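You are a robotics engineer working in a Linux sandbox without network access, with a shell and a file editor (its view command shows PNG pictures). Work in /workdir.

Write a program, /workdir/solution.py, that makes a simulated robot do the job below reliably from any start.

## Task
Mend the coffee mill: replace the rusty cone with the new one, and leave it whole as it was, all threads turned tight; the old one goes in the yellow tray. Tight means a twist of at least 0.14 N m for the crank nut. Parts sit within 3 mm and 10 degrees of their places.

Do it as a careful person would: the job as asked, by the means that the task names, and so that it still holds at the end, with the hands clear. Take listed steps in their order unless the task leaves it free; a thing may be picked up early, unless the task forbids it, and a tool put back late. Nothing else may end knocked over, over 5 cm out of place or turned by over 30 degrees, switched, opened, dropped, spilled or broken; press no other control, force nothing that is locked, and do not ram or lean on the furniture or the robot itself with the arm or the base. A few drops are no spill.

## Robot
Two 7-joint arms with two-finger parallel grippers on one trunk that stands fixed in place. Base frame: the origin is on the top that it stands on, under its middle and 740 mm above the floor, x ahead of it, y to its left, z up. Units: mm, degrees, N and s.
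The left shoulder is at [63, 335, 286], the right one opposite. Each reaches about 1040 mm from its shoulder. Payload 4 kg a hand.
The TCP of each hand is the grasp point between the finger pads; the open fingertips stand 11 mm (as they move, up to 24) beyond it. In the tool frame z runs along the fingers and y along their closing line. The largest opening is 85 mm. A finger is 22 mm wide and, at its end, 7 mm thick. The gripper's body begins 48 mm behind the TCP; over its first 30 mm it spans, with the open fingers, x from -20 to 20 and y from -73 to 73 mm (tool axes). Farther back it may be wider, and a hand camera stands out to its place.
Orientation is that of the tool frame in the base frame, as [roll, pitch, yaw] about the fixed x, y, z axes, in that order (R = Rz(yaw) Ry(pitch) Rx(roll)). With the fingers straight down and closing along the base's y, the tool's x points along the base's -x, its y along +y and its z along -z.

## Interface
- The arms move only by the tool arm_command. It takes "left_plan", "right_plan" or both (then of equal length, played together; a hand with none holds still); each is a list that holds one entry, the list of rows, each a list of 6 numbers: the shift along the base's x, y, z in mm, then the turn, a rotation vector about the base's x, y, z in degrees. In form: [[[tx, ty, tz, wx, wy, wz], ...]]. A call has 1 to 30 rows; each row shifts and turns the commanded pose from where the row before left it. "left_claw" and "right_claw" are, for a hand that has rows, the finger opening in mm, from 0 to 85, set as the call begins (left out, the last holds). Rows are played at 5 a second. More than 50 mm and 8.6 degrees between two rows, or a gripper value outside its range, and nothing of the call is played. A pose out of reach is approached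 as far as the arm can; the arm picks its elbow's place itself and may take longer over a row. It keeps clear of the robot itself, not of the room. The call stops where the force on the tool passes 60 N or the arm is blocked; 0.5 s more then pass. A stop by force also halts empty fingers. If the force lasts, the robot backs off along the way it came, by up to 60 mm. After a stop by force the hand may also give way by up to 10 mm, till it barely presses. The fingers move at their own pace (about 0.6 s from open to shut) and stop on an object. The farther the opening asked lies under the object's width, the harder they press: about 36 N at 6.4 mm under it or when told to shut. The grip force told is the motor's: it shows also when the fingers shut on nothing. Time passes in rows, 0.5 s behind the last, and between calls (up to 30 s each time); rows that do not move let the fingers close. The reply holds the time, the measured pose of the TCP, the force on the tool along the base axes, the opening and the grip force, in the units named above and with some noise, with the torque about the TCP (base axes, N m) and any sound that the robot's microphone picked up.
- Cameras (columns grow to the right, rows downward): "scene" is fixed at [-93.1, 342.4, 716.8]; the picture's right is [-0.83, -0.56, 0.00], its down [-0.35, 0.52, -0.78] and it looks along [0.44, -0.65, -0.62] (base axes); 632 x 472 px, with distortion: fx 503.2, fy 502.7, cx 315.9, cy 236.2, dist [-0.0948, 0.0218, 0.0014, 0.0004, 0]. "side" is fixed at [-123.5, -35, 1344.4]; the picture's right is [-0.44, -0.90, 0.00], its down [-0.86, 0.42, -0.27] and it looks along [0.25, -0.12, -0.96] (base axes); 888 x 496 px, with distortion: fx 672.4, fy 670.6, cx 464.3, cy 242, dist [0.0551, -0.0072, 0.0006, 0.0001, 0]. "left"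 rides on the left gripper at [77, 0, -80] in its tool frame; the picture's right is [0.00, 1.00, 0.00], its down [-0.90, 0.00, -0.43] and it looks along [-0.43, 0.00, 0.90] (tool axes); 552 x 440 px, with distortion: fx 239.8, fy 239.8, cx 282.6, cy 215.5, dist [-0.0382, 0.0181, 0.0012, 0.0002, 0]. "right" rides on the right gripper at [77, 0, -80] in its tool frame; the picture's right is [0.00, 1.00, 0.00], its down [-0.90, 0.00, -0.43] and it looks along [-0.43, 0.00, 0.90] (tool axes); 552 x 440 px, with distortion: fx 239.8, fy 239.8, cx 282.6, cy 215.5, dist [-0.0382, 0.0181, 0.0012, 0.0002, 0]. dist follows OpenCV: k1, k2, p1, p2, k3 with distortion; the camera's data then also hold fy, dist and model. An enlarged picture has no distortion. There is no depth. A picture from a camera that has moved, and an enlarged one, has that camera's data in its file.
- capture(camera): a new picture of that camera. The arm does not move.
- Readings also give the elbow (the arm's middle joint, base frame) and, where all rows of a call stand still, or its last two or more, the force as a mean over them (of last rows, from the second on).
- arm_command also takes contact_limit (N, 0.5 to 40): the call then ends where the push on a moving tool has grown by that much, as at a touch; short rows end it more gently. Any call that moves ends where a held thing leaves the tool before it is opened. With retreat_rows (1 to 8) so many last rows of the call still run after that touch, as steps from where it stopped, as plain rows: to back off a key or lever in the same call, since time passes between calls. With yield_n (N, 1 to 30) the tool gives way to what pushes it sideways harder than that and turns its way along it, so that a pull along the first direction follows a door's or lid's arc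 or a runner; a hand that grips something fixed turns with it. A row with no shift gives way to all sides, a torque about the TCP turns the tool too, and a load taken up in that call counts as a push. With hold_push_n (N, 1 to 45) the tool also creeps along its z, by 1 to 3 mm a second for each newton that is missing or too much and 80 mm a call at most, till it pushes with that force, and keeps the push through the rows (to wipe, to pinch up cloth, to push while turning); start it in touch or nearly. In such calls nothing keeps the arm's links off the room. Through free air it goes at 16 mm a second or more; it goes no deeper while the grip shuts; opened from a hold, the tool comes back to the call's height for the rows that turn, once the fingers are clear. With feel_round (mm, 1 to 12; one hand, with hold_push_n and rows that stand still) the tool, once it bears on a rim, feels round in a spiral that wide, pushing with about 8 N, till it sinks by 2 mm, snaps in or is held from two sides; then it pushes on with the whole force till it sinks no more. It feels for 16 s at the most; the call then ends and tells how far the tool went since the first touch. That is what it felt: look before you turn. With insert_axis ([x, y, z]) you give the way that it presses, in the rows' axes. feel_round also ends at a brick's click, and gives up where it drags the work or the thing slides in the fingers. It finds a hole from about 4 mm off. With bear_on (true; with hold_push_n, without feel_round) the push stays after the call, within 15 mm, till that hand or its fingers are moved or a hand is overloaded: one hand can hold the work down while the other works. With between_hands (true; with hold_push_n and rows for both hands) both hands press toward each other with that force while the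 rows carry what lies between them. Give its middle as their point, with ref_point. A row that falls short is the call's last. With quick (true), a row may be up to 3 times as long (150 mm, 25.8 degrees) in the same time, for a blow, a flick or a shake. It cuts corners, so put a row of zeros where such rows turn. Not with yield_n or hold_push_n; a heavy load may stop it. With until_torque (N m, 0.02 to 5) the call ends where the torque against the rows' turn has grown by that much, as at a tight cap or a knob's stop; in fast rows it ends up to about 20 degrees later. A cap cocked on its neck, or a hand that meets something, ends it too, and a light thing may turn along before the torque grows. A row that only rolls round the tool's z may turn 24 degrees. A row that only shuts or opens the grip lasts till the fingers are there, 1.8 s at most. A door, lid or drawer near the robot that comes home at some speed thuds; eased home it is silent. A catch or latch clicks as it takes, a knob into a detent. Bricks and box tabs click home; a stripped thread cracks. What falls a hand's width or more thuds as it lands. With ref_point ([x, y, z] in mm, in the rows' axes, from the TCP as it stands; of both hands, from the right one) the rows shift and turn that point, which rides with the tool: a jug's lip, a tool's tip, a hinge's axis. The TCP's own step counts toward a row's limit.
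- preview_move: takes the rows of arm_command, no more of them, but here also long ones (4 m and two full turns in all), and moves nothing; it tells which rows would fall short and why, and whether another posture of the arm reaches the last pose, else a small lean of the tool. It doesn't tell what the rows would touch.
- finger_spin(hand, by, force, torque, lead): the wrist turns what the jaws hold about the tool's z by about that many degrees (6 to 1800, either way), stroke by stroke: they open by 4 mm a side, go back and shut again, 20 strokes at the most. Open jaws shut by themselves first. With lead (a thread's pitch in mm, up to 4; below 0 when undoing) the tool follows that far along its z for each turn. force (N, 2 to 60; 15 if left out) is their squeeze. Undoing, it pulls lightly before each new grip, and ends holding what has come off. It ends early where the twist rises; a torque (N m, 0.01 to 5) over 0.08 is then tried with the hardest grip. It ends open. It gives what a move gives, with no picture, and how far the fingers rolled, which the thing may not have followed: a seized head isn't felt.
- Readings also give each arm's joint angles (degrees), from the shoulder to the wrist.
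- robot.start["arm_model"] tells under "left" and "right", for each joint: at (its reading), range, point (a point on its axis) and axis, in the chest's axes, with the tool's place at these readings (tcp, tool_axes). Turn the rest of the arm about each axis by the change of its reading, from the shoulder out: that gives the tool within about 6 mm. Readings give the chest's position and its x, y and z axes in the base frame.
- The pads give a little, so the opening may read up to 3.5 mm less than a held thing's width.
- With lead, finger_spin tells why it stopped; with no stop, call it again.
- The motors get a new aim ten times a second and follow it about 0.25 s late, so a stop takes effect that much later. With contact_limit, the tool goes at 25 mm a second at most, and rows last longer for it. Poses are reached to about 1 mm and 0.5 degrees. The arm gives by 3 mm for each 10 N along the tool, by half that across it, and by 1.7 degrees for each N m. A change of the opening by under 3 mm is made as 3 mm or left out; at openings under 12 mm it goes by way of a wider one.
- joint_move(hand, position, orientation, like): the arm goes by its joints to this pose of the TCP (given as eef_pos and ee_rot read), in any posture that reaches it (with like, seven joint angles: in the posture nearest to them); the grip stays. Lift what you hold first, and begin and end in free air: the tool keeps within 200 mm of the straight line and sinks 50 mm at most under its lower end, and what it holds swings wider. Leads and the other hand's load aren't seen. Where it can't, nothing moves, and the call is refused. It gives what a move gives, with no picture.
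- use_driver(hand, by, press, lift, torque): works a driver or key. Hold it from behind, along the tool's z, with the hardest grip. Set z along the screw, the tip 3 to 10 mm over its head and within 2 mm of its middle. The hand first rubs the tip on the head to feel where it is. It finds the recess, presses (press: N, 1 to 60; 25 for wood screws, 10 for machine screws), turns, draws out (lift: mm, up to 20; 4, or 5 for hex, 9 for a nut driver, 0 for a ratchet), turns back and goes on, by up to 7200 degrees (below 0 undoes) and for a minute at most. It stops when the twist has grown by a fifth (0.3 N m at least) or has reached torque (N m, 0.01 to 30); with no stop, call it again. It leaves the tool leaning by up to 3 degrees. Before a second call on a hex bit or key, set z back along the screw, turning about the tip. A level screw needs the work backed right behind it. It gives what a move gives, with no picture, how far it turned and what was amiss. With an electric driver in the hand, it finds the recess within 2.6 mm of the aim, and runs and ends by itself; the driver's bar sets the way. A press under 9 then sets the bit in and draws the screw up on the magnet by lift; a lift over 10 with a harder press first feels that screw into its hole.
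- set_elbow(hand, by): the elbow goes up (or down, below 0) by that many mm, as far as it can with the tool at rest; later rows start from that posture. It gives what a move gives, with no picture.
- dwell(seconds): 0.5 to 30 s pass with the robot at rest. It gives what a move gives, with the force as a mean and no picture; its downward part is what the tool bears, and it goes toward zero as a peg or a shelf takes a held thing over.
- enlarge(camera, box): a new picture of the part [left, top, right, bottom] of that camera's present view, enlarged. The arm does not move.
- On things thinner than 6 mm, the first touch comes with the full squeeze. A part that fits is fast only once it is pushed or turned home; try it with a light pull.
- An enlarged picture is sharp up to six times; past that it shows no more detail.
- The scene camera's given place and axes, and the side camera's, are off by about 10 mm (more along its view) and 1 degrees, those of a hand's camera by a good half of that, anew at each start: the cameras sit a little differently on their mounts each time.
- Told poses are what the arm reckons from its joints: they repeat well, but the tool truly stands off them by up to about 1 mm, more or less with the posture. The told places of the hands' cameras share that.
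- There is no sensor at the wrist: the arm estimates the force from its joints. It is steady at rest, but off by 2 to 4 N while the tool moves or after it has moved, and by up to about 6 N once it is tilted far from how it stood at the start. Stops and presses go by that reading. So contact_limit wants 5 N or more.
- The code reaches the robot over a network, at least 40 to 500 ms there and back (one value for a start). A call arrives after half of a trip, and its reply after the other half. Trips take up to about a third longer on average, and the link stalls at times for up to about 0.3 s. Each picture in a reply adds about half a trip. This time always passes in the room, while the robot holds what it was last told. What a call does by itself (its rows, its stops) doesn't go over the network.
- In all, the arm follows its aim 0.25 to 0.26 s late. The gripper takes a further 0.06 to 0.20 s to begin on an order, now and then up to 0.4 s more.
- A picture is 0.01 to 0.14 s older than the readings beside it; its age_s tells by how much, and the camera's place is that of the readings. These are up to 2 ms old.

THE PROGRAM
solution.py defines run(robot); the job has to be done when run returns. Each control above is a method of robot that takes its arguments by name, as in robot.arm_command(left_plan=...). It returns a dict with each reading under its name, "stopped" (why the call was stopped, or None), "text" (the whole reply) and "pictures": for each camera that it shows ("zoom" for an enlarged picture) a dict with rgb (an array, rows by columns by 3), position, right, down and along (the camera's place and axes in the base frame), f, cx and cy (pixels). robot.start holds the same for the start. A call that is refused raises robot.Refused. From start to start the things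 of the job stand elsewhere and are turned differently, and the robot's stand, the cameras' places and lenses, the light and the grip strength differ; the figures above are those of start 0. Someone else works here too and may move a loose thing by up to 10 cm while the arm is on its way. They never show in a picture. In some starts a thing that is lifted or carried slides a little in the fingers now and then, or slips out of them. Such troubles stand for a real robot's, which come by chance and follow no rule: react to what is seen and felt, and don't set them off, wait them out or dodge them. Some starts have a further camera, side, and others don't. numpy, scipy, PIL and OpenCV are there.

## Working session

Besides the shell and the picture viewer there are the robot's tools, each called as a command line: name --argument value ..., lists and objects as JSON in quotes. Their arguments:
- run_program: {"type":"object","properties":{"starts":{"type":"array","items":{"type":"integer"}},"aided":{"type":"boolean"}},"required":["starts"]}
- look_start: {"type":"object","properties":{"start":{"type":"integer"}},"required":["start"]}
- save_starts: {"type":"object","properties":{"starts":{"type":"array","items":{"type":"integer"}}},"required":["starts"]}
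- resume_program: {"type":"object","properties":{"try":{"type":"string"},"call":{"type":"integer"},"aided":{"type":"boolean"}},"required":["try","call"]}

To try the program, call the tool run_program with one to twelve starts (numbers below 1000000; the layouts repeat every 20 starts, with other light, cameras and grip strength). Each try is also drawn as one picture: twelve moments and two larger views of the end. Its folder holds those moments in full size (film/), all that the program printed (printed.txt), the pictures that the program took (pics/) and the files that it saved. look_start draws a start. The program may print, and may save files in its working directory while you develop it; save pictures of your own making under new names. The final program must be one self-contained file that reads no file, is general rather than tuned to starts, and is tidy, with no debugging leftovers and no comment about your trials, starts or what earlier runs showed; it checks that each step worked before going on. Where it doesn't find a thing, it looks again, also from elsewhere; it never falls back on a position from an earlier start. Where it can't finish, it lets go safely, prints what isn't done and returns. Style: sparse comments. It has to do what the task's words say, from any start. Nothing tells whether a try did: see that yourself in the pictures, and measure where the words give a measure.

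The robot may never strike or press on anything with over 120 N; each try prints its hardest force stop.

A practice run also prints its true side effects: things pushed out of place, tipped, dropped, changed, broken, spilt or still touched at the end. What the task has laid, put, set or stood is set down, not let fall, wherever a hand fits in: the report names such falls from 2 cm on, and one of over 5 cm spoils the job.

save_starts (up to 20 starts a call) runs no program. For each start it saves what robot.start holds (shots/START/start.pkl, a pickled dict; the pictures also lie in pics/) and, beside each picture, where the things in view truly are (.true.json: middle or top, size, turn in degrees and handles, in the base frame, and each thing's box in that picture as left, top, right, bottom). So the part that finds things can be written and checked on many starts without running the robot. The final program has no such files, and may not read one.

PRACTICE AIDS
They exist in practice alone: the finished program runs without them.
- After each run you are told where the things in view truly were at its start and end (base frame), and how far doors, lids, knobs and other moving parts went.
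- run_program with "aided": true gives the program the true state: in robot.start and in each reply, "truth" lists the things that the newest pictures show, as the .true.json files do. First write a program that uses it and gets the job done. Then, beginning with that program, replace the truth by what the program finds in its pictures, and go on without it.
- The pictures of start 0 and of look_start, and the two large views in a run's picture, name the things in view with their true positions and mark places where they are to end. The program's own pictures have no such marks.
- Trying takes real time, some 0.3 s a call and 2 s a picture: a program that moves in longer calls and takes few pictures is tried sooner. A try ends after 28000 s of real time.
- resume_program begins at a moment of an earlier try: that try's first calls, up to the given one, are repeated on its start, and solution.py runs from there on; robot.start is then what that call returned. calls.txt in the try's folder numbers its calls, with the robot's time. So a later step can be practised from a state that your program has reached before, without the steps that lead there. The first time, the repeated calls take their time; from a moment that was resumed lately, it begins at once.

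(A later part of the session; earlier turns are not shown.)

```bash
cd /workdir; grep -v "arm_command\|set_elbow" runs/019_start8/trace.txt | cut -c1-220 | sed -n 20,200p
```

```text
#60 t=95 mill (158.0,-54.4,-1.3 y-104.5 l0.0) crank (-0.0,-0.0,102.0 y-89.5 l0.0)
#63 t=100 examine mill q=0.62 col=0.83 (157.9,-54.4,-1.2 y-104.4 l0.0) from (158.0,-54.4,-1.3 y-104.5 l0.0) TRUE [158.0, -54.0, 63.0] y-105.0 t0
#66 t=104 nut 114.23 TRUE [158.0, -54.0, 125.0] y-105.0 t0
#103 t=173 examine mill q=0.62 col=0.83 (158.4,-54.5,-1.2 y-104.5 l0.0) from (157.9,-54.4,-1.2 y-104.4 l0.0) TRUE [158.0, -54.0, 63.0] y-105.0 t0
#106 t=177 nut 118.53 TRUE [158.0, -54.0, 128.0] y-93.0 t0
#121 t=200 examine mill q=0.62 col=0.94 (158.4,-54.9,-1.0 y-104.4 l0.0) from (158.4,-54.5,-1.2 y-104.5 l0.0) TRUE [158.0, -54.0, 63.0] y-105.0 t0
#124 t=205 nut 119.49 TRUE [158.0, -54.0, 129.0] y-93.0 t0
#134 t=218 examine mill q=0.61 col=0.94 (158.2,-54.3,-0.8 y-104.6 l0.0) from (158.4,-54.9,-1.0 y-104.4 l0.0) TRUE [158.0, -54.0, 63.0] y-105.0 t0
#138 t=223 nut 118.96 TRUE [158.0, -54.0, 129.0] y88.0 t0
#154 t=248 examine mill q=0.61 col=0.94 (157.9,-54.9,-0.9 y-104.5 l0.0) from (158.2,-54.3,-0.8 y-104.6 l0.0) TRUE [158.0, -54.0, 63.0] y-105.0 t0
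#158 t=253 nut 120.85 TRUE [158.0, -54.0, 130.0] y88.0 t0
#166 t=266 plan crank nut (157.5,-55.0,122.7 y-104.5 l0.0) left mid [ 0.   0.  10.5] at [-0.2  0.  17.5] w 26.5 42 picktilt 0 aside (277.9,-134.9,0.0 y140.0 l0.0) puttilt 0
#171 t=274 hold crank nut ok=True q=0.71 shift [-0.47  0.09 -1.69] turn [-0.1  0.   0. ] (278.1,-134.3,36.1 y140.2 l0.3) TRUE [278.0, -134.0, 47.0] y152.0 t0
#176 t=281 examine crank nut q=0.73 col=0.83 (277.3,-135.2,0.0 y139.0 l0.0) from (277.9,-134.9,0.0 y140.0 l0.0) TRUE [278.0, -135.0, 10.0] y152.0 t0
#176 t=281 plan crank (157.9,-54.9,101.1 y166.0 l0.0) left mid [0 0 9] at [ 0.   0.  16.1] w 18 33 picktilt 0 aside (196.3,-228.9,0.5 y160.0 l3.0) puttilt 3
#179 t=286 examine mill q=0.65 col=0.94 (158.0,-54.6,-0.8 y-104.5 l0.0) from (157.9,-54.9,-0.9 y-104.5 l0.0) TRUE [158.0, -54.0, 63.0] y-105.0 t0
#179 t=286 plan crank (158.0,-54.6,101.2 y166.0 l0.0) left mid [0 0 9] at [ 0.   0.  16.1] w 18 33 picktilt 0 aside (196.4,-228.5,0.5 y160.0 l3.0) puttilt 3
#182 t=289 examine mill q=0.66 col=0.75 (157.9,-54.5,-0.6 y-104.5 l0.0) from (158.0,-54.6,-0.8 y-104.5 l0.0) TRUE [158.0, -54.0, 63.0] y-105.0 t0
#188 t=299 plan crank (157.9,-54.5,101.4 y166.0 l0.0) left mid [0 0 9] at [ 0.4 -0.  16.8] w 18 33 picktilt 0 aside (196.3,-228.4,0.5 y160.0 l3.0) puttilt 3
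#193 t=304 hold crank ok=False q=0.66 shift [-0.4  -0.05 -1.06] turn [0.  6.5 0.1] (197.3,-228.9,36.4 y160.0 l9.3) TRUE [158.0, -214.0, 50.0] y160.0 t9
#193 t=304 >> Trouble: the crank has shifted in the fingers.
#193 t=304 plan crank (157.9,-54.5,101.4 y166.0 l0.0) left mid [0 0 9] at [-0.  -0.  15.7] w 18 33 picktilt 7 aside (176.3,-208.4,0.5 y160.0 l3.0) puttilt 4
#198 t=308 hold crank ok=True q=0.70 shift [ 0.31 -0.01 -0.35] turn [ 0.   0.3 -0. ] (177.2,-207.7,34.9 y160.0 l3.4) TRUE [138.0, -194.0, 53.0] y160.0 t3
#203 t=315 examine crank q=0.51 col=0.93 (177.0,-208.5,0.5 y160.0 l3.0) from (176.3,-208.4,0.5 y160.0 l3.0) TRUE [138.0, -195.0, 19.0] y160.0 t2
#203 t=315 plan bridge bar (157.9,-54.5,83.4 y-104.5 l0.0) left mid [0.  0.  8.6] at [ 0.   0.  16.1] w 18 33 picktilt 0 aside (377.9,-54.5,0.0 y-100.0 l0.0) puttilt 0
#206 t=322 examine mill q=0.65 col=0.83 (158.0,-54.4,-0.8 y-104.5 l0.0) from (157.9,-54.5,-0.6 y-104.5 l0.0) TRUE [158.0, -54.0, 63.0] y-105.0 t0
#206 t=322 plan bridge bar (158.0,-54.4,83.2 y-104.5 l0.0) left mid [0.  0.  8.6] at [ 0.   0.  16.1] w 18 33 picktilt 0 aside (378.0,-54.4,0.0 y-100.0 l0.0) puttilt 0
#209 t=325 examine mill q=0.69 col=0.90 (157.9,-54.6,-0.7 y-104.4 l0.0) from (158.0,-54.4,-0.8 y-104.5 l0.0) TRUE [158.0, -54.0, 63.0] y-105.0 t0
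#214 t=335 plan bridge bar (157.9,-54.6,83.3 y-104.4 l0.0) left mid [0.  0.  8.6] at [ 0.1 -0.  15.8] w 18 33 picktilt 0 aside (377.9,-54.6,0.0 y-100.0 l0.0) puttilt 0
#219 t=340 hold bridge bar ok=True q=0.63 shift [-0.09  0.01  1.18] turn [ 0.2 -0.1  0. ] (378.5,-54.4,33.2 y-100.1 l0.5) TRUE [378.0, -54.0, 43.0] y-100.0 t0
#224 t=348 examine bridge bar q=0.69 col=0.93 (378.1,-55.0,-0.0 y-100.1 l0.0) from (377.9,-54.6,0.0 y-100.0 l0.0) TRUE [378.0, -55.0, 9.0] y-100.0 t0
#224 t=348 plan rusty cone (157.9,-54.6,49.3 y-104.4 l0.0) left mid [ 0  0 27] at [ 0.   0.  16.1] w 17.5 32 picktilt 0 tray (307.7,-286.4,4.0 y-92.4 l0.0) puttilt 0
#227 t=352 examine mill q=0.61 col=0.94 (157.7,-54.9,-0.5 y-104.6 l0.0) from (157.9,-54.6,-0.7 y-104.4 l0.0) TRUE [158.0, -54.0, 63.0] y-105.0 t0
#227 t=352 plan rusty cone (157.7,-54.9,49.5 y-104.6 l0.0) left mid [ 0  0 27] at [ 0.   0.  16.1] w 17.5 32 picktilt 0 tray (307.7,-286.4,4.0 y-92.4 l0.0) puttilt 0
#230 t=355 examine mill q=0.61 col=0.75 (158.3,-54.8,-0.5 y-104.4 l0.0) from (157.7,-54.9,-0.5 y-104.6 l0.0) TRUE [158.0, -54.0, 63.0] y-105.0 t0
#238 t=369 plan rusty cone (158.3,-54.8,49.5 y-104.4 l0.0) left mid [ 0  0 27] at [ 0.1  0.  16.2] w 17.5 32 picktilt 0 tray (308.1,-286.9,4.0 y177.6 l0.0) puttilt 0
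#241 t=374 examine tray q=0.55 col=0.88 (308.5,-285.8,-0.0 y87.5 l0.0) from (307.7,-286.8,0.0 y87.6 l0.0) TRUE [309.0, -286.0, 4.0] y-92.0 tNone
#243 t=376 hold rusty cone ok=True q=0.48 shift [-0.55  0.04  0.41] turn [-0.3  1.3  0.1] (308.9,-286.0,37.5 y177.6 l1.7) TRUE [309.0, -286.0, 56.0] y170.0 t1
#248 t=383 examine rusty cone q=0.60 col=0.86 (308.6,-286.5,4.0 y-151.1 l0.0) from (309.0,-285.8,4.0 y177.6 l0.0) TRUE [309.0, -287.0, 21.0] y170.0 t0
#248 t=383 plan new cone (287.6,1.7,-0.0 y54.6 l0.0) left mid [ 0  0 27] at [ 0.   0.  16.1] w 17.5 32 picktilt 0 mill (158.3,-54.8,49.5 y15.6 l0.0) puttilt 0
#251 t=390 examine new cone q=0.50 col=0.95 (290.0,-0.1,-0.0 y54.3 l0.0) from (287.6,1.7,-0.0 y54.6 l0.0) TRUE [290.0, 0.0, 17.0] y-104.0 t0
#251 t=390 plan new cone (290.0,-0.1,-0.0 y54.3 l0.0) left mid [ 0  0 27] at [ 0.   0.  16.1] w 17.5 32 picktilt 0 mill (158.3,-54.8,49.5 y15.6 l0.0) puttilt 0
#255 t=396 examine new cone q=0.46 col=0.95 (290.0,-0.5,-0.0 y54.9 l0.0) from (290.0,-0.1,-0.0 y54.3 l0.0) TRUE [290.0, 0.0, 17.0] y-104.0 t0
#260 t=403 plan new cone (290.0,-0.5,-0.0 y54.9 l0.0) left mid [ 0  0 27] at [-0.2  0.  16.1] w 17.5 32 picktilt 0 mill (158.3,-54.8,49.5 y15.6 l0.0) puttilt 0
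#263 t=407 examine mill q=0.58 col=0.93 (157.7,-54.5,-1.0 y-104.5 l0.0) from (158.3,-54.8,-0.5 y-104.4 l0.0) TRUE [158.0, -54.0, 63.0] y-105.0 t0
#265 t=409 hold new cone ok=True q=0.60 shift [-1.3   0.02  0.78] turn [ 0.1  0.9 -0. ] (158.9,-53.8,136.5 y15.8 l0.7) TRUE [159.0, -54.0, 153.0] y-143.0 t0
#270 t=419 examine new cone q=0.63 col=0.95 (158.2,-54.2,49.0 y15.2 l0.0) from (157.7,-54.5,49.0 y15.5 l0.0) TRUE [158.0, -55.0, 67.0] y-144.0 t0
#270 t=419 plan bridge bar (378.1,-55.0,-0.0 y-100.1 l0.0) left mid [0.  0.  8.6] at [ 0.   0.  16.1] w 18 33 picktilt 0 mill (157.7,-54.5,83.0 y-104.5 l0.0) puttilt 0
#273 t=425 examine bridge bar q=0.68 col=0.93 (378.1,-55.0,-0.0 y-100.1 l0.0) from (378.1,-55.0,-0.0 y-100.1 l0.0) TRUE [378.0, -55.0, 9.0] y-100.0 t0
#273 t=425 plan bridge bar (378.1,-55.0,-0.0 y-100.1 l0.0) left mid [0.  0.  8.6] at [ 0.   0.  16.1] w 18 33 picktilt 0 mill (157.7,-54.5,83.0 y-104.5 l0.0) puttilt 0
#276 t=428 examine bridge bar q=0.64 col=0.93 (378.2,-55.1,-0.0 y-100.1 l0.0) from (378.1,-55.0,-0.0 y-100.1 l0.0) TRUE [378.0, -55.0, 9.0] y-100.0 t0
#282 t=436 plan bridge bar (378.2,-55.1,-0.0 y-100.1 l0.0) left mid [0.  0.  8.6] at [ 0.5  0.  16.2] w 18 33 picktilt 0 mill (157.7,-54.5,83.0 y-104.5 l0.0) puttilt 0
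#285 t=442 examine mill q=0.63 col=0.94 (158.0,-54.0,-0.9 y-104.4 l0.0) from (157.7,-54.5,-1.0 y-104.5 l0.0) TRUE [158.0, -54.0, 63.0] y-105.0 t0
#287 t=444 hold bridge bar ok=True q=0.62 shift [-0.37  0.    0.49] turn [ 0.2 -0.2 -0. ] (158.4,-53.8,135.7 y-104.2 l0.1) TRUE [158.0, -54.0, 146.0] y-104.0 t0
#293 t=454 examine bridge bar q=0.62 col=0.92 (158.0,-53.8,83.1 y-104.2 l0.0) from (158.0,-54.0,83.1 y-104.4 l0.0) TRUE [158.0, -54.0, 93.0] y-104.0 t0
#293 t=454 plan crank (177.0,-208.5,0.5 y160.0 l3.0) left mid [0 0 9] at [ 0.   0.  16.1] w 18 33 picktilt 3 mill (158.0,-54.0,101.1 y166.0 l0.0) puttilt 0
#296 t=460 examine crank q=0.55 col=0.93 (176.5,-208.8,0.5 y160.1 l3.0) from (177.0,-208.5,0.5 y160.0 l3.0) TRUE [138.0, -195.0, 19.0] y160.0 t2
#296 t=460 plan crank (176.5,-208.8,0.5 y160.1 l3.0) left mid [0 0 9] at [ 0.   0.  16.1] w 18 33 picktilt 3 mill (158.0,-54.0,101.1 y166.0 l0.0) puttilt 0
#300 t=464 examine crank q=0.50 col=0.93 (176.4,-208.6,0.5 y160.0 l3.0) from (176.5,-208.8,0.5 y160.1 l3.0) TRUE [138.0, -195.0, 19.0] y160.0 t2
#304 t=471 plan crank (176.4,-208.6,0.5 y160.0 l3.0) left mid [0 0 9] at [ 0.2  0.  15.9] w 18 33 picktilt 3 mill (158.0,-54.0,101.1 y166.0 l0.0) puttilt 0
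#306 t=474 >> Trouble: the crank slipped out of the fingers.
#308 t=477 >> Looking for the crank.
#315 t=481 hunt crank 0.00 (225.9,-142.0,9.6 y-165.3 l78.6) [ 182.3 -133.3   12.1] TRUE [183.0, -133.0, 12.0] y-165.0 t77
#322 t=497 hunt crank 1.09 (226.5,-141.6,7.8 y-165.5 l78.8) [ 182.9 -132.8   10.1] TRUE [183.0, -133.0, 12.0] y-165.0 t77
#329 t=516 hunt crank 1.04 (226.5,-141.5,8.5 y-165.3 l79.1) [ 182.8 -132.8   10.6] TRUE [183.0, -133.0, 12.0] y-165.0 t77
#329 t=516 plan crank (226.5,-141.5,8.5 y-165.3 l79.1) left mid [0 0 6] at [-0.   0.  20.6] w 12 27 picktilt 21 aside (327.4,53.0,22.1 y143.9 l31.6) puttilt 59
#332 t=538 relook crank [  0.45 339.36] (226.5,-141.3,9.0 y-165.1 l77.8) TRUE [183.0, -133.0, 12.0] y-165.0 t77
#332 t=538 plan crank (226.5,-141.3,9.0 y-165.1 l77.8) left mid [0 0 6] at [-0.   0.  20.6] w 12 27 picktilt 21 aside (327.4,53.0,22.1 y143.9 l31.6) puttilt 59
#336 t=543 relook crank [  0.43 321.57] (226.5,-141.2,9.5 y-165.1 l78.0) TRUE [183.0, -133.0, 12.0] y-165.0 t77
#345 t=557 plan crank (226.5,-141.2,9.5 y-165.1 l78.0) left mid [0 0 6] at [-0.2 -0.  20.1] w 12 27 picktilt 21 aside (327.4,53.1,22.1 y143.9 l31.6) puttilt 59
#351 t=566 hold crank ok=True q=0.60 shift [ 0.8   0.32 -0.27] turn [-0.  -0.  -0.4] (327.7,52.4,56.9 y144.0 l31.8) TRUE [298.0, 86.0, 64.0] y144.0 t31
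#355 t=575 >> Looking for the crank.
#362 t=580 hunt crank 0.00 (332.1,55.7,10.3 y148.4 l81.6) [308.4  93.4  12.3] TRUE [308.0, 94.0, 12.0] y149.0 t77
#369 t=592 hunt crank 1.00 (332.2,56.8,7.8 y148.5 l76.2) [308.1  94.2  10.8] TRUE [308.0, 94.0, 12.0] y149.0 t77
#376 t=611 hunt crank 1.02 (332.4,56.6,8.2 y148.6 l76.6) [308.3  94.   11. ] TRUE [308.0, 94.0, 12.0] y149.0 t77
#376 t=611 plan crank (332.4,56.6,8.2 y148.6 l76.6) left mid [0 0 6] at [-0.   0.  20.6] w 12 27 picktilt 22 aside (327.4,53.0,22.1 y143.9 l31.6) puttilt 59
#379 t=629 relook crank [  0.45 332.89] (332.5,56.7,8.7 y148.9 l77.2) TRUE [308.0, 94.0, 12.0] y149.0 t77
#379 t=629 plan crank (332.5,56.7,8.7 y148.9 l77.2) left mid [0 0 6] at [-0.   0.  20.6] w 12 27 picktilt 21 aside (327.4,53.0,22.1 y143.9 l31.6) puttilt 59
#382 t=632 relook crank [  0.42 326.81] (332.5,56.7,8.8 y148.8 l77.2) TRUE [308.0, 94.0, 12.0] y149.0 t77
#387 t=642 plan crank (332.5,56.7,8.8 y148.8 l77.2) left mid [0 0 6] at [ 0.6  0.  20.5] w 12 27 picktilt 21 aside (327.4,53.0,22.4 y144.0 l31.8) puttilt 59
#392 t=648 hold crank ok=True q=0.59 shift [ 0.42  0.31 -0.86] turn [ 0.1 -0.1 -0.3] (326.7,51.8,57.5 y144.3 l31.8) TRUE [297.0, 86.0, 64.0] y144.0 t32
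#396 t=657 >> Looking for the crank.
#403 t=661 hunt crank 0.00 (336.2,59.9,11.0 y151.4 l79.9) [310.5  96.2  13.2] TRUE [310.0, 97.0, 12.0] y152.0 t77
#410 t=673 hunt crank 0.99 (336.1,60.9,7.9 y151.7 l76.1) [310.1  96.9  11. ] TRUE [310.0, 97.0, 12.0] y152.0 t77
#418 t=693 hunt crank 0.98 (336.3,60.7,8.2 y151.7 l76.5) [310.2  96.7  11. ] TRUE [310.0, 97.0, 12.0] y152.0 t77
#418 t=693 plan crank (336.3,60.7,8.2 y151.7 l76.5) left mid [0 0 6] at [-0.   0.  20.6] w 12 27 picktilt 22 aside (327.4,53.0,22.1 y143.9 l31.6) puttilt 59
#421 t=713 relook crank [  0.45 328.98] (336.3,60.7,8.9 y151.9 l77.2) TRUE [310.0, 97.0, 12.0] y152.0 t77
#421 t=713 plan crank (336.3,60.7,8.9 y151.9 l77.2) left mid [0 0 6] at [-0.   0.  20.6] w 12 27 picktilt 21 aside (327.4,53.0,22.1 y143.9 l31.6) puttilt 59
#424 t=716 relook crank [  0.42 328.22] (336.4,60.8,8.5 y151.9 l77.2) TRUE [310.0, 97.0, 12.0] y152.0 t77
#429 t=726 plan crank (336.4,60.8,8.5 y151.9 l77.2) left mid [0 0 6] at [-0.3  0.  21. ] w 12 27 picktilt 21 aside (327.4,53.0,22.2 y143.9 l31.8) puttilt 59
#434 t=731 hold crank ok=True q=0.58 shift [ 0.12  0.37 -0.84] turn [-0.   0.  -0.2] (328.0,53.0,57.3 y144.2 l31.8) TRUE [298.0, 86.0, 64.0] y144.0 t32
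#438 t=741 >> Looking for the crank.
#445 t=745 hunt crank 0.00 (331.3,55.8,10.2 y146.2 l82.7) [309.1  94.4  12.1] TRUE [309.0, 95.0, 12.0] y147.0 t77
#452 t=757 hunt crank 1.00 (331.4,57.1,6.5 y146.7 l77.0) [308.6  95.3   9.6] TRUE [309.0, 95.0, 12.0] y147.0 t77
#460 t=777 hunt crank 0.96 (331.4,56.6,8.0 y146.7 l77.5) [308.6  94.8  10.5] TRUE [309.0, 95.0, 12.0] y147.0 t77
#460 t=777 plan crank (331.4,56.6,8.0 y146.7 l77.5) left mid [0 0 6] at [-0.   0.  20.6] w 12 27 picktilt 21 aside (327.4,53.0,22.1 y143.9 l31.6) puttilt 59
#463 t=796 relook crank [  0.43 339.4 ] (331.4,56.7,8.7 y146.6 l77.3) TRUE [309.0, 95.0, 12.0] y147.0 t77
#463 t=796 plan crank (331.4,56.7,8.7 y146.6 l77.3) left mid [0 0 6] at [-0.   0.  20.6] w 12 27 picktilt 21 aside (327.4,53.0,22.1 y143.9 l31.6) puttilt 59
#467 t=800 relook crank [  0.41 321.71] (331.4,56.7,9.1 y146.6 l77.1) TRUE [309.0, 95.0, 12.0] y147.0 t77
#473 t=811 plan crank (331.4,56.7,9.1 y146.6 l77.1) left mid [0 0 6] at [ 0.6 -0.  20.7] w 12 27 picktilt 21 aside (327.4,53.1,21.7 y143.8 l31.3) puttilt 59
#478 t=816 hold crank ok=True q=0.57 shift [ 0.69 -0.29 -0.62] turn [-0.1 -0.2  0.5] (328.1,52.6,57.9 y143.7 l31.4) TRUE [299.0, 86.0, 64.0] y144.0 t31
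#482 t=825 >> Looking for the crank.
#489 t=830 hunt crank 0.00 (335.2,56.7,9.6 y152.4 l77.1) [308.8  92.4  12.6] TRUE [308.0, 93.0, 12.0] y153.0 t77
#496 t=842 hunt crank 1.04 (335.0,57.3,7.5 y152.5 l75.4) [308.4  92.9  11. ] TRUE [308.0, 93.0, 12.0] y153.0 t77
#504 t=861 hunt crank 1.03 (335.1,57.1,8.2 y152.6 l76.2) [308.5  92.7  11.3] TRUE [308.0, 93.0, 12.0] y153.0 t77
#504 t=861 plan crank (335.1,57.1,8.2 y152.6 l76.2) left mid [0 0 6] at [-0.   0.  19.1] w 12 27 picktilt 14 aside (356.5,24.0,23.2 y165.0 l37.5) puttilt 57
#507 t=880 relook crank [  0.45 326.34] (334.9,56.9,8.7 y152.7 l77.0) TRUE [308.0, 93.0, 12.0] y153.0 t77
#507 t=880 plan crank (334.9,56.9,8.7 y152.7 l77.0) left mid [0 0 6] at [-0.   0.  19.1] w 12 27 picktilt 13 aside (356.5,24.0,23.2 y165.0 l37.5) puttilt 57
#512 t=885 relook crank [  0.46 319.38] (335.1,57.0,8.7 y152.7 l77.1) TRUE [308.0, 93.0, 12.0] y153.0 t77
#518 t=896 plan crank (335.1,57.0,8.7 y152.7 l77.1) left mid [0 0 6] at [ 0.1 -0.  19.2] w 12 27 picktilt 13 aside (356.5,24.0,23.4 y165.0 l37.8) puttilt 57
#523 t=901 hold crank ok=True q=0.66 shift [ 0.02  0.56 -0.68] turn [ 0.1  0.2 -0.3] (357.2,23.2,58.1 y164.8 l37.8) TRUE [318.0, 47.0, 63.0] y165.0 t38
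#527 t=910 >> Looking for the crank.
#534 t=915 hunt crank 0.00 (350.6,21.5,42.9 y161.2 l76.4) [321.1  51.8  29.2] TRUE [326.0, 56.0, 12.0] y168.0 t77
#541 t=927 hunt crank 1.04 (360.6,28.0,7.9 y168.0 l76.8) [325.5  55.3  10.9] TRUE [326.0, 56.0, 12.0] y168.0 t77
#548 t=945 hunt crank 0.88 (361.1,28.7,8.0 y167.6 l71.8) [325.9  55.8  11.4] TRUE [326.0, 56.0, 12.0] y168.0 t77
#548 t=945 plan crank (361.1,28.7,8.0 y167.6 l71.8) left mid [0 0 6] at [-0.   0.  20.6] w 12 27 picktilt 19 aside (356.5,24.0,23.2 y165.0 l37.5) puttilt 57
#551 t=965 relook crank [  0.52 476.51] (360.7,28.1,8.6 y168.1 l77.2) TRUE [326.0, 56.0, 12.0] y168.0 t77
#551 t=965 plan crank (360.7,28.1,8.6 y168.1 l77.2) left mid [0 0 6] at [-0.   0.  19.1] w 12 27 picktilt 13 aside (356.5,24.0,23.2 y165.0 l37.5) puttilt 57
#555 t=969 relook crank [  0.45 331.34] (360.6,28.1,8.6 y168.0 l77.3) TRUE [326.0, 56.0, 12.0] y168.0 t77
#560 t=979 plan crank (360.6,28.1,8.6 y168.0 l77.3) left mid [0 0 6] at [ 0.3 -0.  19.4] w 12 27 picktilt 13 aside (356.4,23.9,23.2 y165.0 l37.7) puttilt 57
#565 t=984 hold crank ok=True q=0.66 shift [ 0.26  0.48 -0.69] turn [0.1 0.  0.1] (356.1,23.6,57.4 y164.8 l37.7) TRUE [318.0, 46.0, 63.0] y165.0 t38
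#569 t=993 >> Looking for the crank.
#576 t=997 hunt crank 0.00 (349.5,18.6,44.4 y163.9 l75.2) [318.6  47.3  30. ] TRUE [324.0, 52.0, 12.0] y173.0 t77
#583 t=1010 hunt crank 0.99 (360.8,27.6,7.8 y172.6 l75.7) [323.6  51.9  11.1] TRUE [324.0, 52.0, 12.0] y173.0 t77
#590 t=1028 hunt crank 0.96 (360.9,27.5,8.1 y172.6 l75.9) [323.7  51.8  11.3] TRUE [324.0, 52.0, 12.0] y173.0 t77
#590 t=1028 plan crank (360.9,27.5,8.1 y172.6 l75.9) left mid [0 0 6] at [-0.   0.  19.1] w 12 27 picktilt 14 aside (356.5,24.0,23.2 y165.0 l37.5) puttilt 57
#593 t=1046 relook crank [  0.49 326.2 ] (360.9,27.5,8.2 y172.7 l76.5) TRUE [324.0, 52.0, 12.0] y173.0 t77
#593 t=1046 plan crank (360.9,27.5,8.2 y172.7 l76.5) left mid [0 0 6] at [-0.   0.  19.1] w 12 27 picktilt 14 aside (356.5,24.0,23.2 y165.0 l37.5) puttilt 57
#596 t=1050 relook crank [  0.47 325.13] (361.0,27.7,8.7 y172.8 l76.8) TRUE [324.0, 52.0, 12.0] y173.0 t77
#601 t=1059 plan crank (361.0,27.7,8.7 y172.8 l76.8) left mid [0 0 6] at [-0.7 -0.  19. ] w 12 27 picktilt 13 aside (356.5,24.0,23.2 y164.9 l37.5) puttilt 57
#606 t=1064 hold crank ok=True q=0.67 shift [ 0.03  0.53 -0.63] turn [0.1 0.1 0.2] (356.7,23.3,57.7 y164.8 l37.1) TRUE [318.0, 46.0, 64.0] y165.0 t38
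#610 t=1073 >> Looking for the crank.
#617 t=1077 hunt crank 0.00 (361.1,23.8,29.1 y169.5 l74.5) [325.4  49.8  23.7] TRUE [326.0, 53.0, 12.0] y173.0 t77
#624 t=1089 hunt crank 0.99 (363.0,29.5,7.5 y173.4 l75.4) [325.5  53.2  11.1] TRUE [326.0, 53.0, 12.0] y173.0 t77
#631 t=1108 hunt crank 0.96 (363.1,29.2,8.3 y173.3 l75.6) [325.6  53.   11.4] TRUE [326.0, 53.0, 12.0] y173.0 t77
#631 t=1108 plan crank (363.1,29.2,8.3 y173.3 l75.6) left mid [0 0 6] at [-0.   0.  19.1] w 12 27 picktilt 15 aside (356.5,24.0,23.2 y165.0 l37.5) puttilt 57
#634 t=1125 relook crank [  0.55 405.79] (363.2,29.4,8.5 y173.4 l76.5) TRUE [326.0, 53.0, 12.0] y173.0 t77
#634 t=1125 plan crank (363.2,29.4,8.5 y173.4 l76.5) left mid [0 0 6] at [-0.   0.  19.1] w 12 27 picktilt 14 aside (356.5,24.0,23.2 y165.0 l37.5) puttilt 57
#638 t=1130 relook crank [  0.46 330.61] (363.0,29.1,8.9 y173.4 l76.7) TRUE [326.0, 53.0, 12.0] y173.0 t77
#645 t=1142 plan crank (363.0,29.1,8.9 y173.4 l76.7) left mid [0 0 6] at [ 0.2  0.  19.3] w 12 27 picktilt 13 aside (356.5,24.0,23.5 y165.0 l37.5) puttilt 57
#650 t=1146 hold crank ok=True q=0.68 shift [ 0.35  0.47 -0.45] turn [ 0.1  0.2 -0.2] (356.5,23.4,58.7 y164.9 l37.3) TRUE [318.0, 46.0, 64.0] y165.0 t38
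#654 t=1155 >> Looking for the crank.
#661 t=1160 hunt crank 0.00 (359.6,28.8,10.3 y167.7 l76.2) [324.6  56.3  13.3] TRUE [324.0, 57.0, 12.0] y168.0 t77
#668 t=1172 hunt crank 1.09 (359.2,29.5,8.2 y167.8 l76.3) [324.2  56.8  11.2] TRUE [324.0, 57.0, 12.0] y168.0 t77
#675 t=1190 hunt crank 1.06 (359.3,29.4,8.4 y167.8 l76.5) [324.2  56.7  11.3] TRUE [324.0, 57.0, 12.0] y168.0 t77
#675 t=1190 plan crank (359.3,29.4,8.4 y167.8 l76.5) left mid [0 0 6] at [-0.   0.  19.1] w 12 27 picktilt 14 aside (356.5,24.0,23.2 y165.0 l37.5) puttilt 57
#678 t=1209 relook crank [  0.48 329.6 ] (359.4,29.6,8.7 y168.0 l77.1) TRUE [324.0, 57.0, 12.0] y168.0 t77
#678 t=1209 plan crank (359.4,29.6,8.7 y168.0 l77.1) left mid [0 0 6] at [-0.   0.  19.1] w 12 27 picktilt 13 aside (356.5,24.0,23.2 y165.0 l37.5) puttilt 57
#682 t=1213 relook crank [  0.44 334.58] (359.4,29.6,8.9 y168.1 l77.2) TRUE [324.0, 57.0, 12.0] y168.0 t77
#688 t=1224 plan crank (359.4,29.6,8.9 y168.1 l77.2) left mid [0 0 6] at [-0.2  0.  19.2] w 12 27 picktilt 13 aside (356.5,24.0,23.1 y164.9 l37.5) puttilt 57
#693 t=1229 hold crank ok=True q=0.67 shift [ 0.09  0.53 -0.59] turn [ 0.1  0.2 -0.1] (356.7,23.3,57.7 y165.1 l37.5) TRUE [318.0, 46.0, 63.0] y165.0 t38
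#697 t=1238 >> Looking for the crank.
#704 t=1242 hunt crank 0.00 (364.1,25.0,12.3 y169.2 l76.8) [328.4  51.5  14.3] TRUE [327.0, 52.0, 12.0] y170.0 t77
#711 t=1254 hunt crank 1.00 (363.1,26.4,7.0 y169.9 l77.1) [327.2  52.5  10.2] TRUE [327.0, 52.0, 12.0] y170.0 t77
#718 t=1273 hunt crank 0.97 (363.3,25.9,8.3 y169.6 l76.9) [327.4  52.2  11.1] TRUE [327.0, 52.0, 12.0] y170.0 t77
#718 t=1273 plan crank (363.3,25.9,8.3 y169.6 l76.9) left mid [0 0 6] at [-0.   0.  19.1] w 12 27 picktilt 13 aside (356.5,24.0,23.2 y165.0 l37.5) puttilt 57
#721 t=1292 relook crank [  0.5  327.75] (363.3,25.9,8.7 y169.7 l77.2) TRUE [327.0, 52.0, 12.0] y170.0 t77
#721 t=1292 plan crank (363.3,25.9,8.7 y169.7 l77.2) left mid [0 0 6] at [-0.   0.  19.1] w 12 27 picktilt 13 aside (356.5,24.0,23.2 y165.0 l37.5) puttilt 57
#724 t=1295 relook crank [  0.44 335.19] (363.2,25.9,8.7 y169.7 l77.2) TRUE [327.0, 52.0, 12.0] y170.0 t77
#729 t=1305 plan crank (363.2,25.9,8.7 y169.7 l77.2) left mid [0 0 6] at [ 0.2 -0.  18.8] w 12 27 picktilt 13 aside (356.4,23.9,23.0 y164.9 l37.5) puttilt 57
#734 t=1310 hold crank ok=True q=0.67 shift [ 0.14  0.53 -0.65] turn [ 0.1 -0.   0.1] (356.3,23.5,57.0 y165.1 l37.1) TRUE [318.0, 46.0, 63.0] y165.0 t37
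#738 t=1319 >> Looking for the crank.
#745 t=1323 hunt crank 0.00 (359.5,28.8,15.1 y168.3 l75.3) [324.1  55.8  15. ] TRUE [325.0, 57.0, 12.0] y170.0 t77
#752 t=1335 hunt crank 1.02 (360.4,30.7,7.6 y169.9 l75.8) [324.4  56.7  10.9] TRUE [325.0, 57.0, 12.0] y170.0 t77
#759 t=1353 hunt crank 0.99 (360.5,30.4,8.4 y170.0 l76.3) [324.4  56.4  11.3] TRUE [325.0, 57.0, 12.0] y170.0 t77
#759 t=1353 plan crank (360.5,30.4,8.4 y170.0 l76.3) left mid [0 0 6] at [-0.   0.  19.1] w 12 27 picktilt 14 aside (356.5,24.0,23.2 y165.0 l37.5) puttilt 57
#762 t=1372 relook crank [  0.56 404.88] (360.5,30.3,8.7 y170.2 l77.0) TRUE [325.0, 57.0, 12.0] y170.0 t77
#762 t=1372 plan crank (360.5,30.3,8.7 y170.2 l77.0) left mid [0 0 6] at [-0.   0.  19.1] w 12 27 picktilt 13 aside (356.5,24.0,23.2 y165.0 l37.5) puttilt 57
#766 t=1376 relook crank [  0.46 330.96] (360.6,30.5,8.7 y170.3 l77.1) TRUE [325.0, 57.0, 12.0] y170.0 t77
#772 t=1387 plan crank (360.6,30.5,8.7 y170.3 l77.1) left mid [0 0 6] at [-0.5  0.  19.4] w 12 27 picktilt 14 aside (377.6,25.6,32.9 y166.9 l39.6) puttilt 60
#777 t=1392 hold crank ok=True q=0.66 shift [ 0.24  0.59 -0.65] turn [ 0.1  0.3 -0.2] (377.9,24.8,66.8 y166.9 l39.7) TRUE [338.0, 46.0, 67.0] y167.0 t40
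#781 t=1400 >> Looking for the crank.
#788 t=1405 hunt crank 0.00 (386.5,25.2,18.7 y172.2 l75.0) [349.3  49.6  17.9] TRUE [349.0, 51.0, 12.0] y174.0 t77
#795 t=1416 hunt crank 0.99 (386.6,28.0,8.0 y174.0 l75.8) [348.8  51.4  11.2] TRUE [349.0, 51.0, 12.0] y174.0 t77
#802 t=1434 hunt crank 0.96 (386.8,27.9,8.1 y174.0 l76.1) [349.   51.4  11.2] TRUE [349.0, 51.0, 12.0] y174.0 t77
#802 t=1434 plan crank (386.8,27.9,8.1 y174.0 l76.1) left mid [0 0 6] at [-0.   0.  20.6] w 12 27 picktilt 19 aside (361.8,58.6,25.4 y-174.4 l39.2) puttilt 60
#805 t=1454 relook crank [  0.44 333.99] (386.8,27.7,8.2 y174.1 l76.2) TRUE [349.0, 51.0, 12.0] y174.0 t77
#805 t=1454 plan crank (386.8,27.7,8.2 y174.1 l76.2) left mid [0 0 6] at [-0.   0.  20.6] w 12 27 picktilt 19 aside (361.8,58.6,25.4 y-174.4 l39.2) puttilt 60
#808 t=1457 relook crank [  0.43 325.02] (386.9,28.0,8.2 y174.1 l76.5) TRUE [349.0, 51.0, 12.0] y174.0 t77
#813 t=1467 plan crank (386.9,28.0,8.2 y174.1 l76.5) left mid [0 0 6] at [ 0.4 -0.  20.8] w 12 27 picktilt 18 aside (361.8,58.5,25.2 y-174.4 l39.2) puttilt 60
#818 t=1472 hold crank ok=True q=0.64 shift [ 0.29  0.35 -0.86] turn [ 0.2 -0.2 -0.1] (362.2,57.6,60.3 y-174.2 l39.0) TRUE [318.0, 66.0, 65.0] y-175.0 t40
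```

```bash
cd /workdir; grep -v "arm_command\|set_elbow\|relook\|Looking" runs/019_start8/trace.txt | cut -c1-200 | awk -F'[# ]' '$2>830' | awk '!/hunt/ || ++h%3==0' | head -75
```

```text
#843 t=1516 plan crank (365.7,64.4,9.4 y-168.5 l75.6) left mid [0 0 6] at [-0.   0.  19.1] w 12 27 picktilt 15 aside (356.5,24.0,23.2 y165.0 l37.5) puttilt 57
#846 t=1535 plan crank (365.7,64.3,9.0 y-168.3 l76.6) left mid [0 0 6] at [-0.   0.  19.1] w 12 27 picktilt 14 aside (356.5,24.0,23.2 y165.0 l37.5) puttilt 57
#855 t=1547 >> Trouble: the crank slipped out of the fingers.
#864 t=1554 hunt crank 0.00 (369.6,62.6,11.2 y-170.0 l70.2) [326.8  74.1  15.1] TRUE [326.0, 75.0, 12.0] y-170.0 t77
#879 t=1586 plan crank (369.1,63.1,8.5 y-169.9 l73.6) left mid [0 0 6] at [-0.   0.  19.1] w 12 27 picktilt 17 aside (356.5,24.0,23.2 y165.0 l37.5) puttilt 57
#883 t=1611 plan crank (369.0,62.5,8.7 y-169.6 l76.0) left mid [0 0 6] at [-0.   0.  19.1] w 12 27 picktilt 14 aside (356.5,24.0,23.2 y165.0 l37.5) puttilt 57
#891 t=1625 plan crank (369.0,63.1,8.7 y-169.5 l76.3) left mid [0 0 6] at [ 0.2  0.  19.3] w 12 27 picktilt 14 aside (356.5,24.0,23.2 y164.9 l37.4) puttilt 57
#896 t=1629 hold crank ok=True q=0.66 shift [ 0.32  0.51 -0.51] turn [ 0.1  0.2 -0.2] (356.8,23.6,57.9 y164.7 l37.4) TRUE [318.0, 47.0, 63.0] y165.0 t38
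#907 t=1643 hunt crank 0.00 (354.8,25.0,44.1 y166.0 l72.0) [322.1  52.4  31.3] TRUE [327.0, 59.0, 12.0] y176.0 t77
#921 t=1672 plan crank (365.2,36.4,8.6 y176.5 l77.4) left mid [0 0 6] at [-0.   0.  19.1] w 12 27 picktilt 13 aside (356.5,24.0,23.2 y165.0 l37.5) puttilt 57
#924 t=1690 plan crank (365.2,36.3,8.7 y176.5 l77.0) left mid [0 0 6] at [-0.   0.  19.1] w 12 27 picktilt 13 aside (356.5,24.0,23.2 y165.0 l37.5) puttilt 57
#932 t=1703 plan crank (365.3,36.7,8.8 y176.6 l77.0) left mid [0 0 6] at [-0.1 -0.  18.7] w 12 27 picktilt 13 aside (356.4,23.9,22.7 y164.8 l37.5) puttilt 57
#937 t=1708 hold crank ok=True q=0.69 shift [ 0.29  0.57 -0.41] turn [ 0.1  0.3 -0.5] (356.1,22.5,57.5 y164.8 l37.4) TRUE [318.0, 46.0, 63.0] y165.0 t37
#948 t=1721 hunt crank 0.00 (358.7,25.1,25.9 y168.2 l75.2) [323.6  52.   20.8] TRUE [324.0, 55.0, 12.0] y172.0 t77
#963 t=1753 plan crank (361.2,29.3,8.5 y171.7 l76.2) left mid [0 0 6] at [-0.   0.  19.1] w 12 27 picktilt 14 aside (356.5,24.0,23.2 y165.0 l37.5) puttilt 57
#966 t=1770 plan crank (361.1,29.2,8.9 y171.7 l76.7) left mid [0 0 6] at [-0.   0.  19.1] w 12 27 picktilt 14 aside (356.5,24.0,23.2 y165.0 l37.5) puttilt 57
#976 t=1785 plan crank (361.3,29.5,8.8 y171.9 l77.0) left mid [0 0 6] at [ 0.4 -0.  18.9] w 12 27 picktilt 13 aside (356.4,23.9,23.0 y164.9 l37.5) puttilt 57
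#981 t=1790 hold crank ok=True q=0.67 shift [ 0.35  0.55 -0.39] turn [ 0.1  0.2 -0.3] (355.8,24.0,57.3 y165.1 l37.8) TRUE [317.0, 47.0, 63.0] y165.0 t38
#992 t=1803 hunt crank 0.00 (360.3,29.1,15.5 y171.1 l74.7) [323.6  54.2  16.4] TRUE [323.0, 56.0, 12.0] y172.0 t77
#1006 t=1833 plan crank (360.4,30.8,8.5 y172.2 l75.7) left mid [0 0 6] at [-0.   0.  19.1] w 12 27 picktilt 15 aside (356.5,24.0,23.2 y165.0 l37.5) puttilt 57
#1009 t=1851 plan crank (360.4,30.8,8.8 y172.3 l76.5) left mid [0 0 6] at [-0.   0.  19.1] w 12 27 picktilt 14 aside (356.5,24.0,23.2 y165.0 l37.5) puttilt 57
#1018 t=1866 plan crank (360.3,30.7,8.9 y172.4 l76.8) left mid [0 0 6] at [ 0.1  0.  19.4] w 12 27 picktilt 13 aside (356.5,24.0,23.0 y164.9 l37.3) puttilt 57
#1023 t=1870 hold crank ok=True q=0.67 shift [ 0.24  0.51 -0.51] turn [ 0.2  0.2 -0.2] (356.4,23.5,57.6 y164.8 l37.1) TRUE [318.0, 46.0, 63.0] y165.0 t37
#1034 t=1884 hunt crank 0.00 (347.0,20.6,46.3 y159.8 l77.6) [318.9  51.5  30.8] TRUE [324.0, 55.0, 12.0] y167.0 t77
#1048 t=1913 plan crank (358.4,27.0,8.2 y166.9 l77.0) left mid [0 0 6] at [-0.   0.  19.1] w 12 27 picktilt 13 aside (356.5,24.0,23.2 y165.0 l37.5) puttilt 57
#1051 t=1930 plan crank (358.4,27.1,8.5 y167.0 l77.0) left mid [0 0 6] at [-0.   0.  19.1] w 12 27 picktilt 13 aside (356.5,24.0,23.2 y165.0 l37.5) puttilt 57
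#1061 t=1945 plan crank (358.6,27.2,8.4 y167.0 l77.1) left mid [0 0 6] at [ 0.  -0.  19.6] w 12 27 picktilt 13 aside (356.4,23.9,23.0 y164.9 l37.7) puttilt 57
#1066 t=1950 hold crank ok=True q=0.67 shift [ 0.22  0.57 -0.72] turn [ 0.1  0.3 -0.2] (357.2,22.6,58.0 y164.6 l37.7) TRUE [319.0, 46.0, 63.0] y165.0 t38
#1077 t=1963 hunt crank 0.00 (362.1,26.6,9.4 y169.4 l76.2) [326.3  52.9  12.5] TRUE [326.0, 53.0, 12.0] y170.0 t77
#1091 t=1992 plan crank (361.7,26.8,8.4 y169.6 l76.7) left mid [0 0 6] at [-0.   0.  19.1] w 12 27 picktilt 14 aside (356.5,24.0,23.2 y165.0 l37.5) puttilt 57
#1094 t=2010 plan crank (361.8,26.8,8.7 y169.7 l76.9) left mid [0 0 6] at [-0.   0.  19.1] w 12 27 picktilt 13 aside (356.5,24.0,23.2 y165.0 l37.5) puttilt 57
#1102 t=2022 plan crank (361.8,27.0,9.0 y169.8 l77.5) left mid [0 0 6] at [ 0.3 -0.  19.3] w 12 27 picktilt 13 aside (356.5,23.9,23.1 y164.9 l37.6) puttilt 57
#1107 t=2027 hold crank ok=True q=0.66 shift [ 0.28  0.56 -0.41] turn [ 0.1  0.2 -0.4] (356.2,23.2,57.7 y165.3 l37.5) TRUE [317.0, 45.0, 63.0] y165.0 t37
#1118 t=2041 hunt crank 0.00 (361.3,25.5,11.5 y172.6 l75.5) [324.1  49.8  14.3] TRUE [323.0, 51.0, 12.0] y173.0 t77
#1132 t=2071 plan crank (360.7,26.4,8.7 y172.9 l76.3) left mid [0 0 6] at [-0.   0.  19.1] w 12 27 picktilt 14 aside (356.5,24.0,23.2 y165.0 l37.5) puttilt 57
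#1135 t=2089 plan crank (360.8,26.5,9.0 y173.1 l76.9) left mid [0 0 6] at [-0.   0.  19.1] w 12 27 picktilt 13 aside (356.5,24.0,23.2 y165.0 l37.5) puttilt 57
#1144 t=2103 plan crank (360.8,26.5,8.8 y173.1 l76.8) left mid [0 0 6] at [ 0.1  0.  19.8] w 12 27 picktilt 13 aside (356.5,24.0,23.1 y164.9 l37.5) puttilt 57
#1149 t=2108 hold crank ok=False q=0.35 shift [ 2.58  0.28 -8.65] turn [ 0.   0.3 -1.1] (356.0,16.7,63.4 y165.1 l38.0) TRUE [376.0, 107.0, 12.0] y138.0 t83
#1149 t=2108 >> Trouble: the crank has shifted in the fingers.
#1149 t=2108 plan crank (360.8,26.5,8.8 y173.1 l76.8) left mid [0 0 6] at [ 2.7  0.3 11.1] w 12 27 picktilt 13 aside (376.7,4.1,26.7 y165.3 l38.0) puttilt 57
#1151 t=2110 >> Trouble: the crank slipped out of the fingers.
#1160 t=2117 hunt crank 0.00 (421.8,98.2,9.3 y138.4 l77.3) [379.  110.2  11.6] TRUE [378.0, 110.0, 12.0] y139.0 t77
#1174 t=2146 plan crank (421.7,98.8,8.7 y138.5 l78.0) left mid [76.3  0.  32. ] at [-0.   0.  15.9] w 24.8 40 picktilt 8 aside (257.8,74.7,3.1 y-20.4 l17.5) puttilt 53
#1177 t=2164 plan crank (421.7,98.8,8.7 y138.5 l76.7) left mid [76.3  0.  32. ] at [-0.   0.  15.9] w 24.8 40 picktilt 7 aside (257.8,74.7,3.1 y-20.4 l17.5) puttilt 53
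#1186 t=2177 >> Trouble: the crank slipped out of the fingers.
#1195 t=2187 hunt crank 0.00 (413.5,89.7,-1.1 y151.1 l1.7) [378.1 108.9  17.8] TRUE [378.0, 109.0, 19.0] y151.0 t2
#1213 t=2232 plan crank (413.5,89.1,-0.0 y151.0 l2.1) left mid [76.3  0.  32. ] at [ 0.   0.  15.9] w 24.8 40 picktilt 20 aside (376.4,-68.0,0.5 y160.0 l3.0) puttilt 20
#1220 t=2269 plan crank (413.5,89.1,-0.2 y150.9 l2.3) left mid [76.3  0.  32. ] at [ 0.   0.  15.9] w 24.8 40 picktilt 20 aside (376.4,-68.0,0.5 y160.0 l3.0) puttilt 20
#1231 t=2286 plan crank (413.6,89.0,0.1 y150.8 l2.3) left mid [76.3  0.  32. ] at [ 0.2 -0.  16.2] w 24.8 40 picktilt 21 aside (376.4,-68.0,0.5 y160.0 l3.0) puttilt 20
#1236 t=2290 hold crank ok=True q=0.68 shift [ 0.08  0.11 -0.68] turn [-0.2  0.3  0.1] (375.6,-69.1,36.6 y159.7 l3.2) TRUE [338.0, -54.0, 54.0] y160.0 t3
#1241 t=2298 examine crank q=0.64 col=0.93 (375.9,-68.3,0.5 y159.3 l3.0) from (376.4,-68.0,0.5 y160.0 l3.0) TRUE [338.0, -54.0, 19.0] y160.0 t2
#1241 t=2298 plan crank (375.9,-68.3,0.5 y159.3 l3.0) left mid [76.3  0.  32. ] at [-0.   0.  15.9] w 24.8 40 picktilt 10 aside (325.1,26.2,0.5 y-100.0 l3.0) puttilt 10
#1244 t=2301 examine crank q=0.65 col=0.93 (375.5,-68.6,0.5 y159.3 l3.0) from (375.9,-68.3,0.5 y159.3 l3.0) TRUE [338.0, -54.0, 19.0] y160.0 t2
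#1244 t=2301 plan crank (375.5,-68.6,0.5 y159.3 l3.0) left mid [76.3  0.  32. ] at [-0.   0.  15.9] w 24.8 40 picktilt 10 aside (325.1,26.2,0.5 y-100.0 l3.0) puttilt 10
#1248 t=2305 examine crank q=0.65 col=0.93 (375.8,-68.4,0.5 y159.1 l3.0) from (375.5,-68.6,0.5 y159.3 l3.0) TRUE [338.0, -54.0, 19.0] y160.0 t2
#1252 t=2312 plan crank (375.8,-68.4,0.5 y159.1 l3.0) left mid [76.3  0.  32. ] at [ 0.1  0.  16.8] w 24.8 40 picktilt 11 aside (325.1,26.2,0.5 y-100.0 l3.0) puttilt 11
#1257 t=2319 hold crank ok=True q=0.63 shift [-0.05  0.33 -0.66] turn [-0.3  0.3  0. ] (325.6,26.2,35.3 y-99.9 l2.6) TRUE [318.0, -14.0, 54.0] y-99.0 t2
#1262 t=2326 examine crank q=0.66 col=0.93 (324.5,25.7,0.5 y-99.7 l3.0) from (325.1,26.2,0.5 y-100.0 l3.0) TRUE [318.0, -14.0, 19.0] y-99.0 t2
#1262 t=2326 plan crank (324.5,25.7,0.5 y-99.7 l3.0) left mid [0 0 9] at [ 0.   0.  16.1] w 18 33 picktilt 3 mill (158.0,-54.0,101.1 y166.0 l0.0) puttilt 0
#1265 t=2332 examine crank q=0.55 col=0.93 (324.7,25.9,0.5 y-99.1 l3.0) from (324.5,25.7,0.5 y-99.7 l3.0) TRUE [318.0, -14.0, 19.0] y-99.0 t2
#1265 t=2332 plan crank (324.7,25.9,0.5 y-99.1 l3.0) left mid [0 0 9] at [ 0.   0.  16.1] w 18 33 picktilt 3 mill (158.0,-54.0,101.1 y166.0 l0.0) puttilt 0
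#1269 t=2336 examine crank q=0.62 col=0.93 (324.8,25.6,0.5 y-99.2 l3.0) from (324.7,25.9,0.5 y-99.1 l3.0) TRUE [318.0, -14.0, 19.0] y-99.0 t2
#1273 t=2342 plan crank (324.8,25.6,0.5 y-99.2 l3.0) left mid [0 0 9] at [-0.1 -0.  16.5] w 18 33 picktilt 3 mill (158.0,-54.0,101.1 y166.0 l0.0) puttilt 0
#1275 t=2344 >> Trouble: the crank slipped out of the fingers.
#1284 t=2351 hunt crank 0.00 (326.0,24.8,1.7 y-99.3 l1.9) [319.5 -15.2  20.3] TRUE [319.0, -14.0, 19.0] y-100.0 t2
#1299 t=2382 plan crank (325.4,26.0,-0.1 y-100.0 l2.7) left mid [0 0 9] at [ 0.   0.  16.1] w 18 33 picktilt 3 mill (158.0,-54.0,101.1 y166.0 l0.0) puttilt 0
#1302 t=2399 plan crank (325.3,25.6,-0.3 y-99.6 l2.9) left mid [0 0 9] at [ 0.   0.  17.6] w 18 33 picktilt 3 mill (158.0,-54.0,101.1 y166.0 l0.0) puttilt 0
#1311 t=2413 plan crank (325.6,25.9,0.0 y-99.8 l2.9) left mid [0 0 9] at [-0.1 -0.  17.3] w 18 33 picktilt 3 mill (158.0,-54.0,101.1 y166.0 l0.0) puttilt 0
#1315 t=2419 examine mill q=0.61 col=0.94 (158.1,-54.3,-0.9 y-104.5 l0.0) from (158.0,-54.0,-0.9 y-104.4 l0.0) TRUE [158.0, -54.0, 63.0] y-105.0 t0
#1317 t=2421 hold crank ok=True q=0.62 shift [ 0.52 -0.01 -0.39] turn [-0.   0.2  0.2] (157.6,-54.6,137.0 y165.9 l0.4) TRUE [120.0, -45.0, 158.0] y166.0 t1
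#1322 t=2429 examine crank q=0.57 col=0.93 (157.7,-54.4,101.1 y165.6 l0.0) from (158.1,-54.3,101.1 y165.9 l0.0) TRUE [118.0, -44.0, 118.0] y165.0 t6
#1322 t=2429 plan crank nut (277.3,-135.2,0.0 y139.0 l0.0) left mid [ 0.   0.  10.5] at [ 0.   0.  15.8] w 26.5 42 picktilt 0 mill (158.1,-54.3,120.1 y-179.5 l0.0) puttilt 0
#1325 t=2434 examine crank nut q=0.73 col=0.61 (277.7,-135.5,0.0 y139.3 l0.0) from (277.3,-135.2,0.0 y139.0 l0.0) TRUE [278.0, -135.0, 10.0] y152.0 t0
#1325 t=2434 plan crank nut (277.7,-135.5,0.0 y139.3 l0.0) left mid [ 0.   0.  10.5] at [ 0.   0.  15.8] w 26.5 42 picktilt 0 mill (158.1,-54.3,120.1 y-179.5 l0.0) puttilt 0
#1328 t=2438 examine crank nut q=0.59 col=0.72 (277.1,-135.7,0.0 y140.6 l0.0) from (277.7,-135.5,0.0 y139.3 l0.0) TRUE [278.0, -135.0, 10.0] y152.0 t0
```

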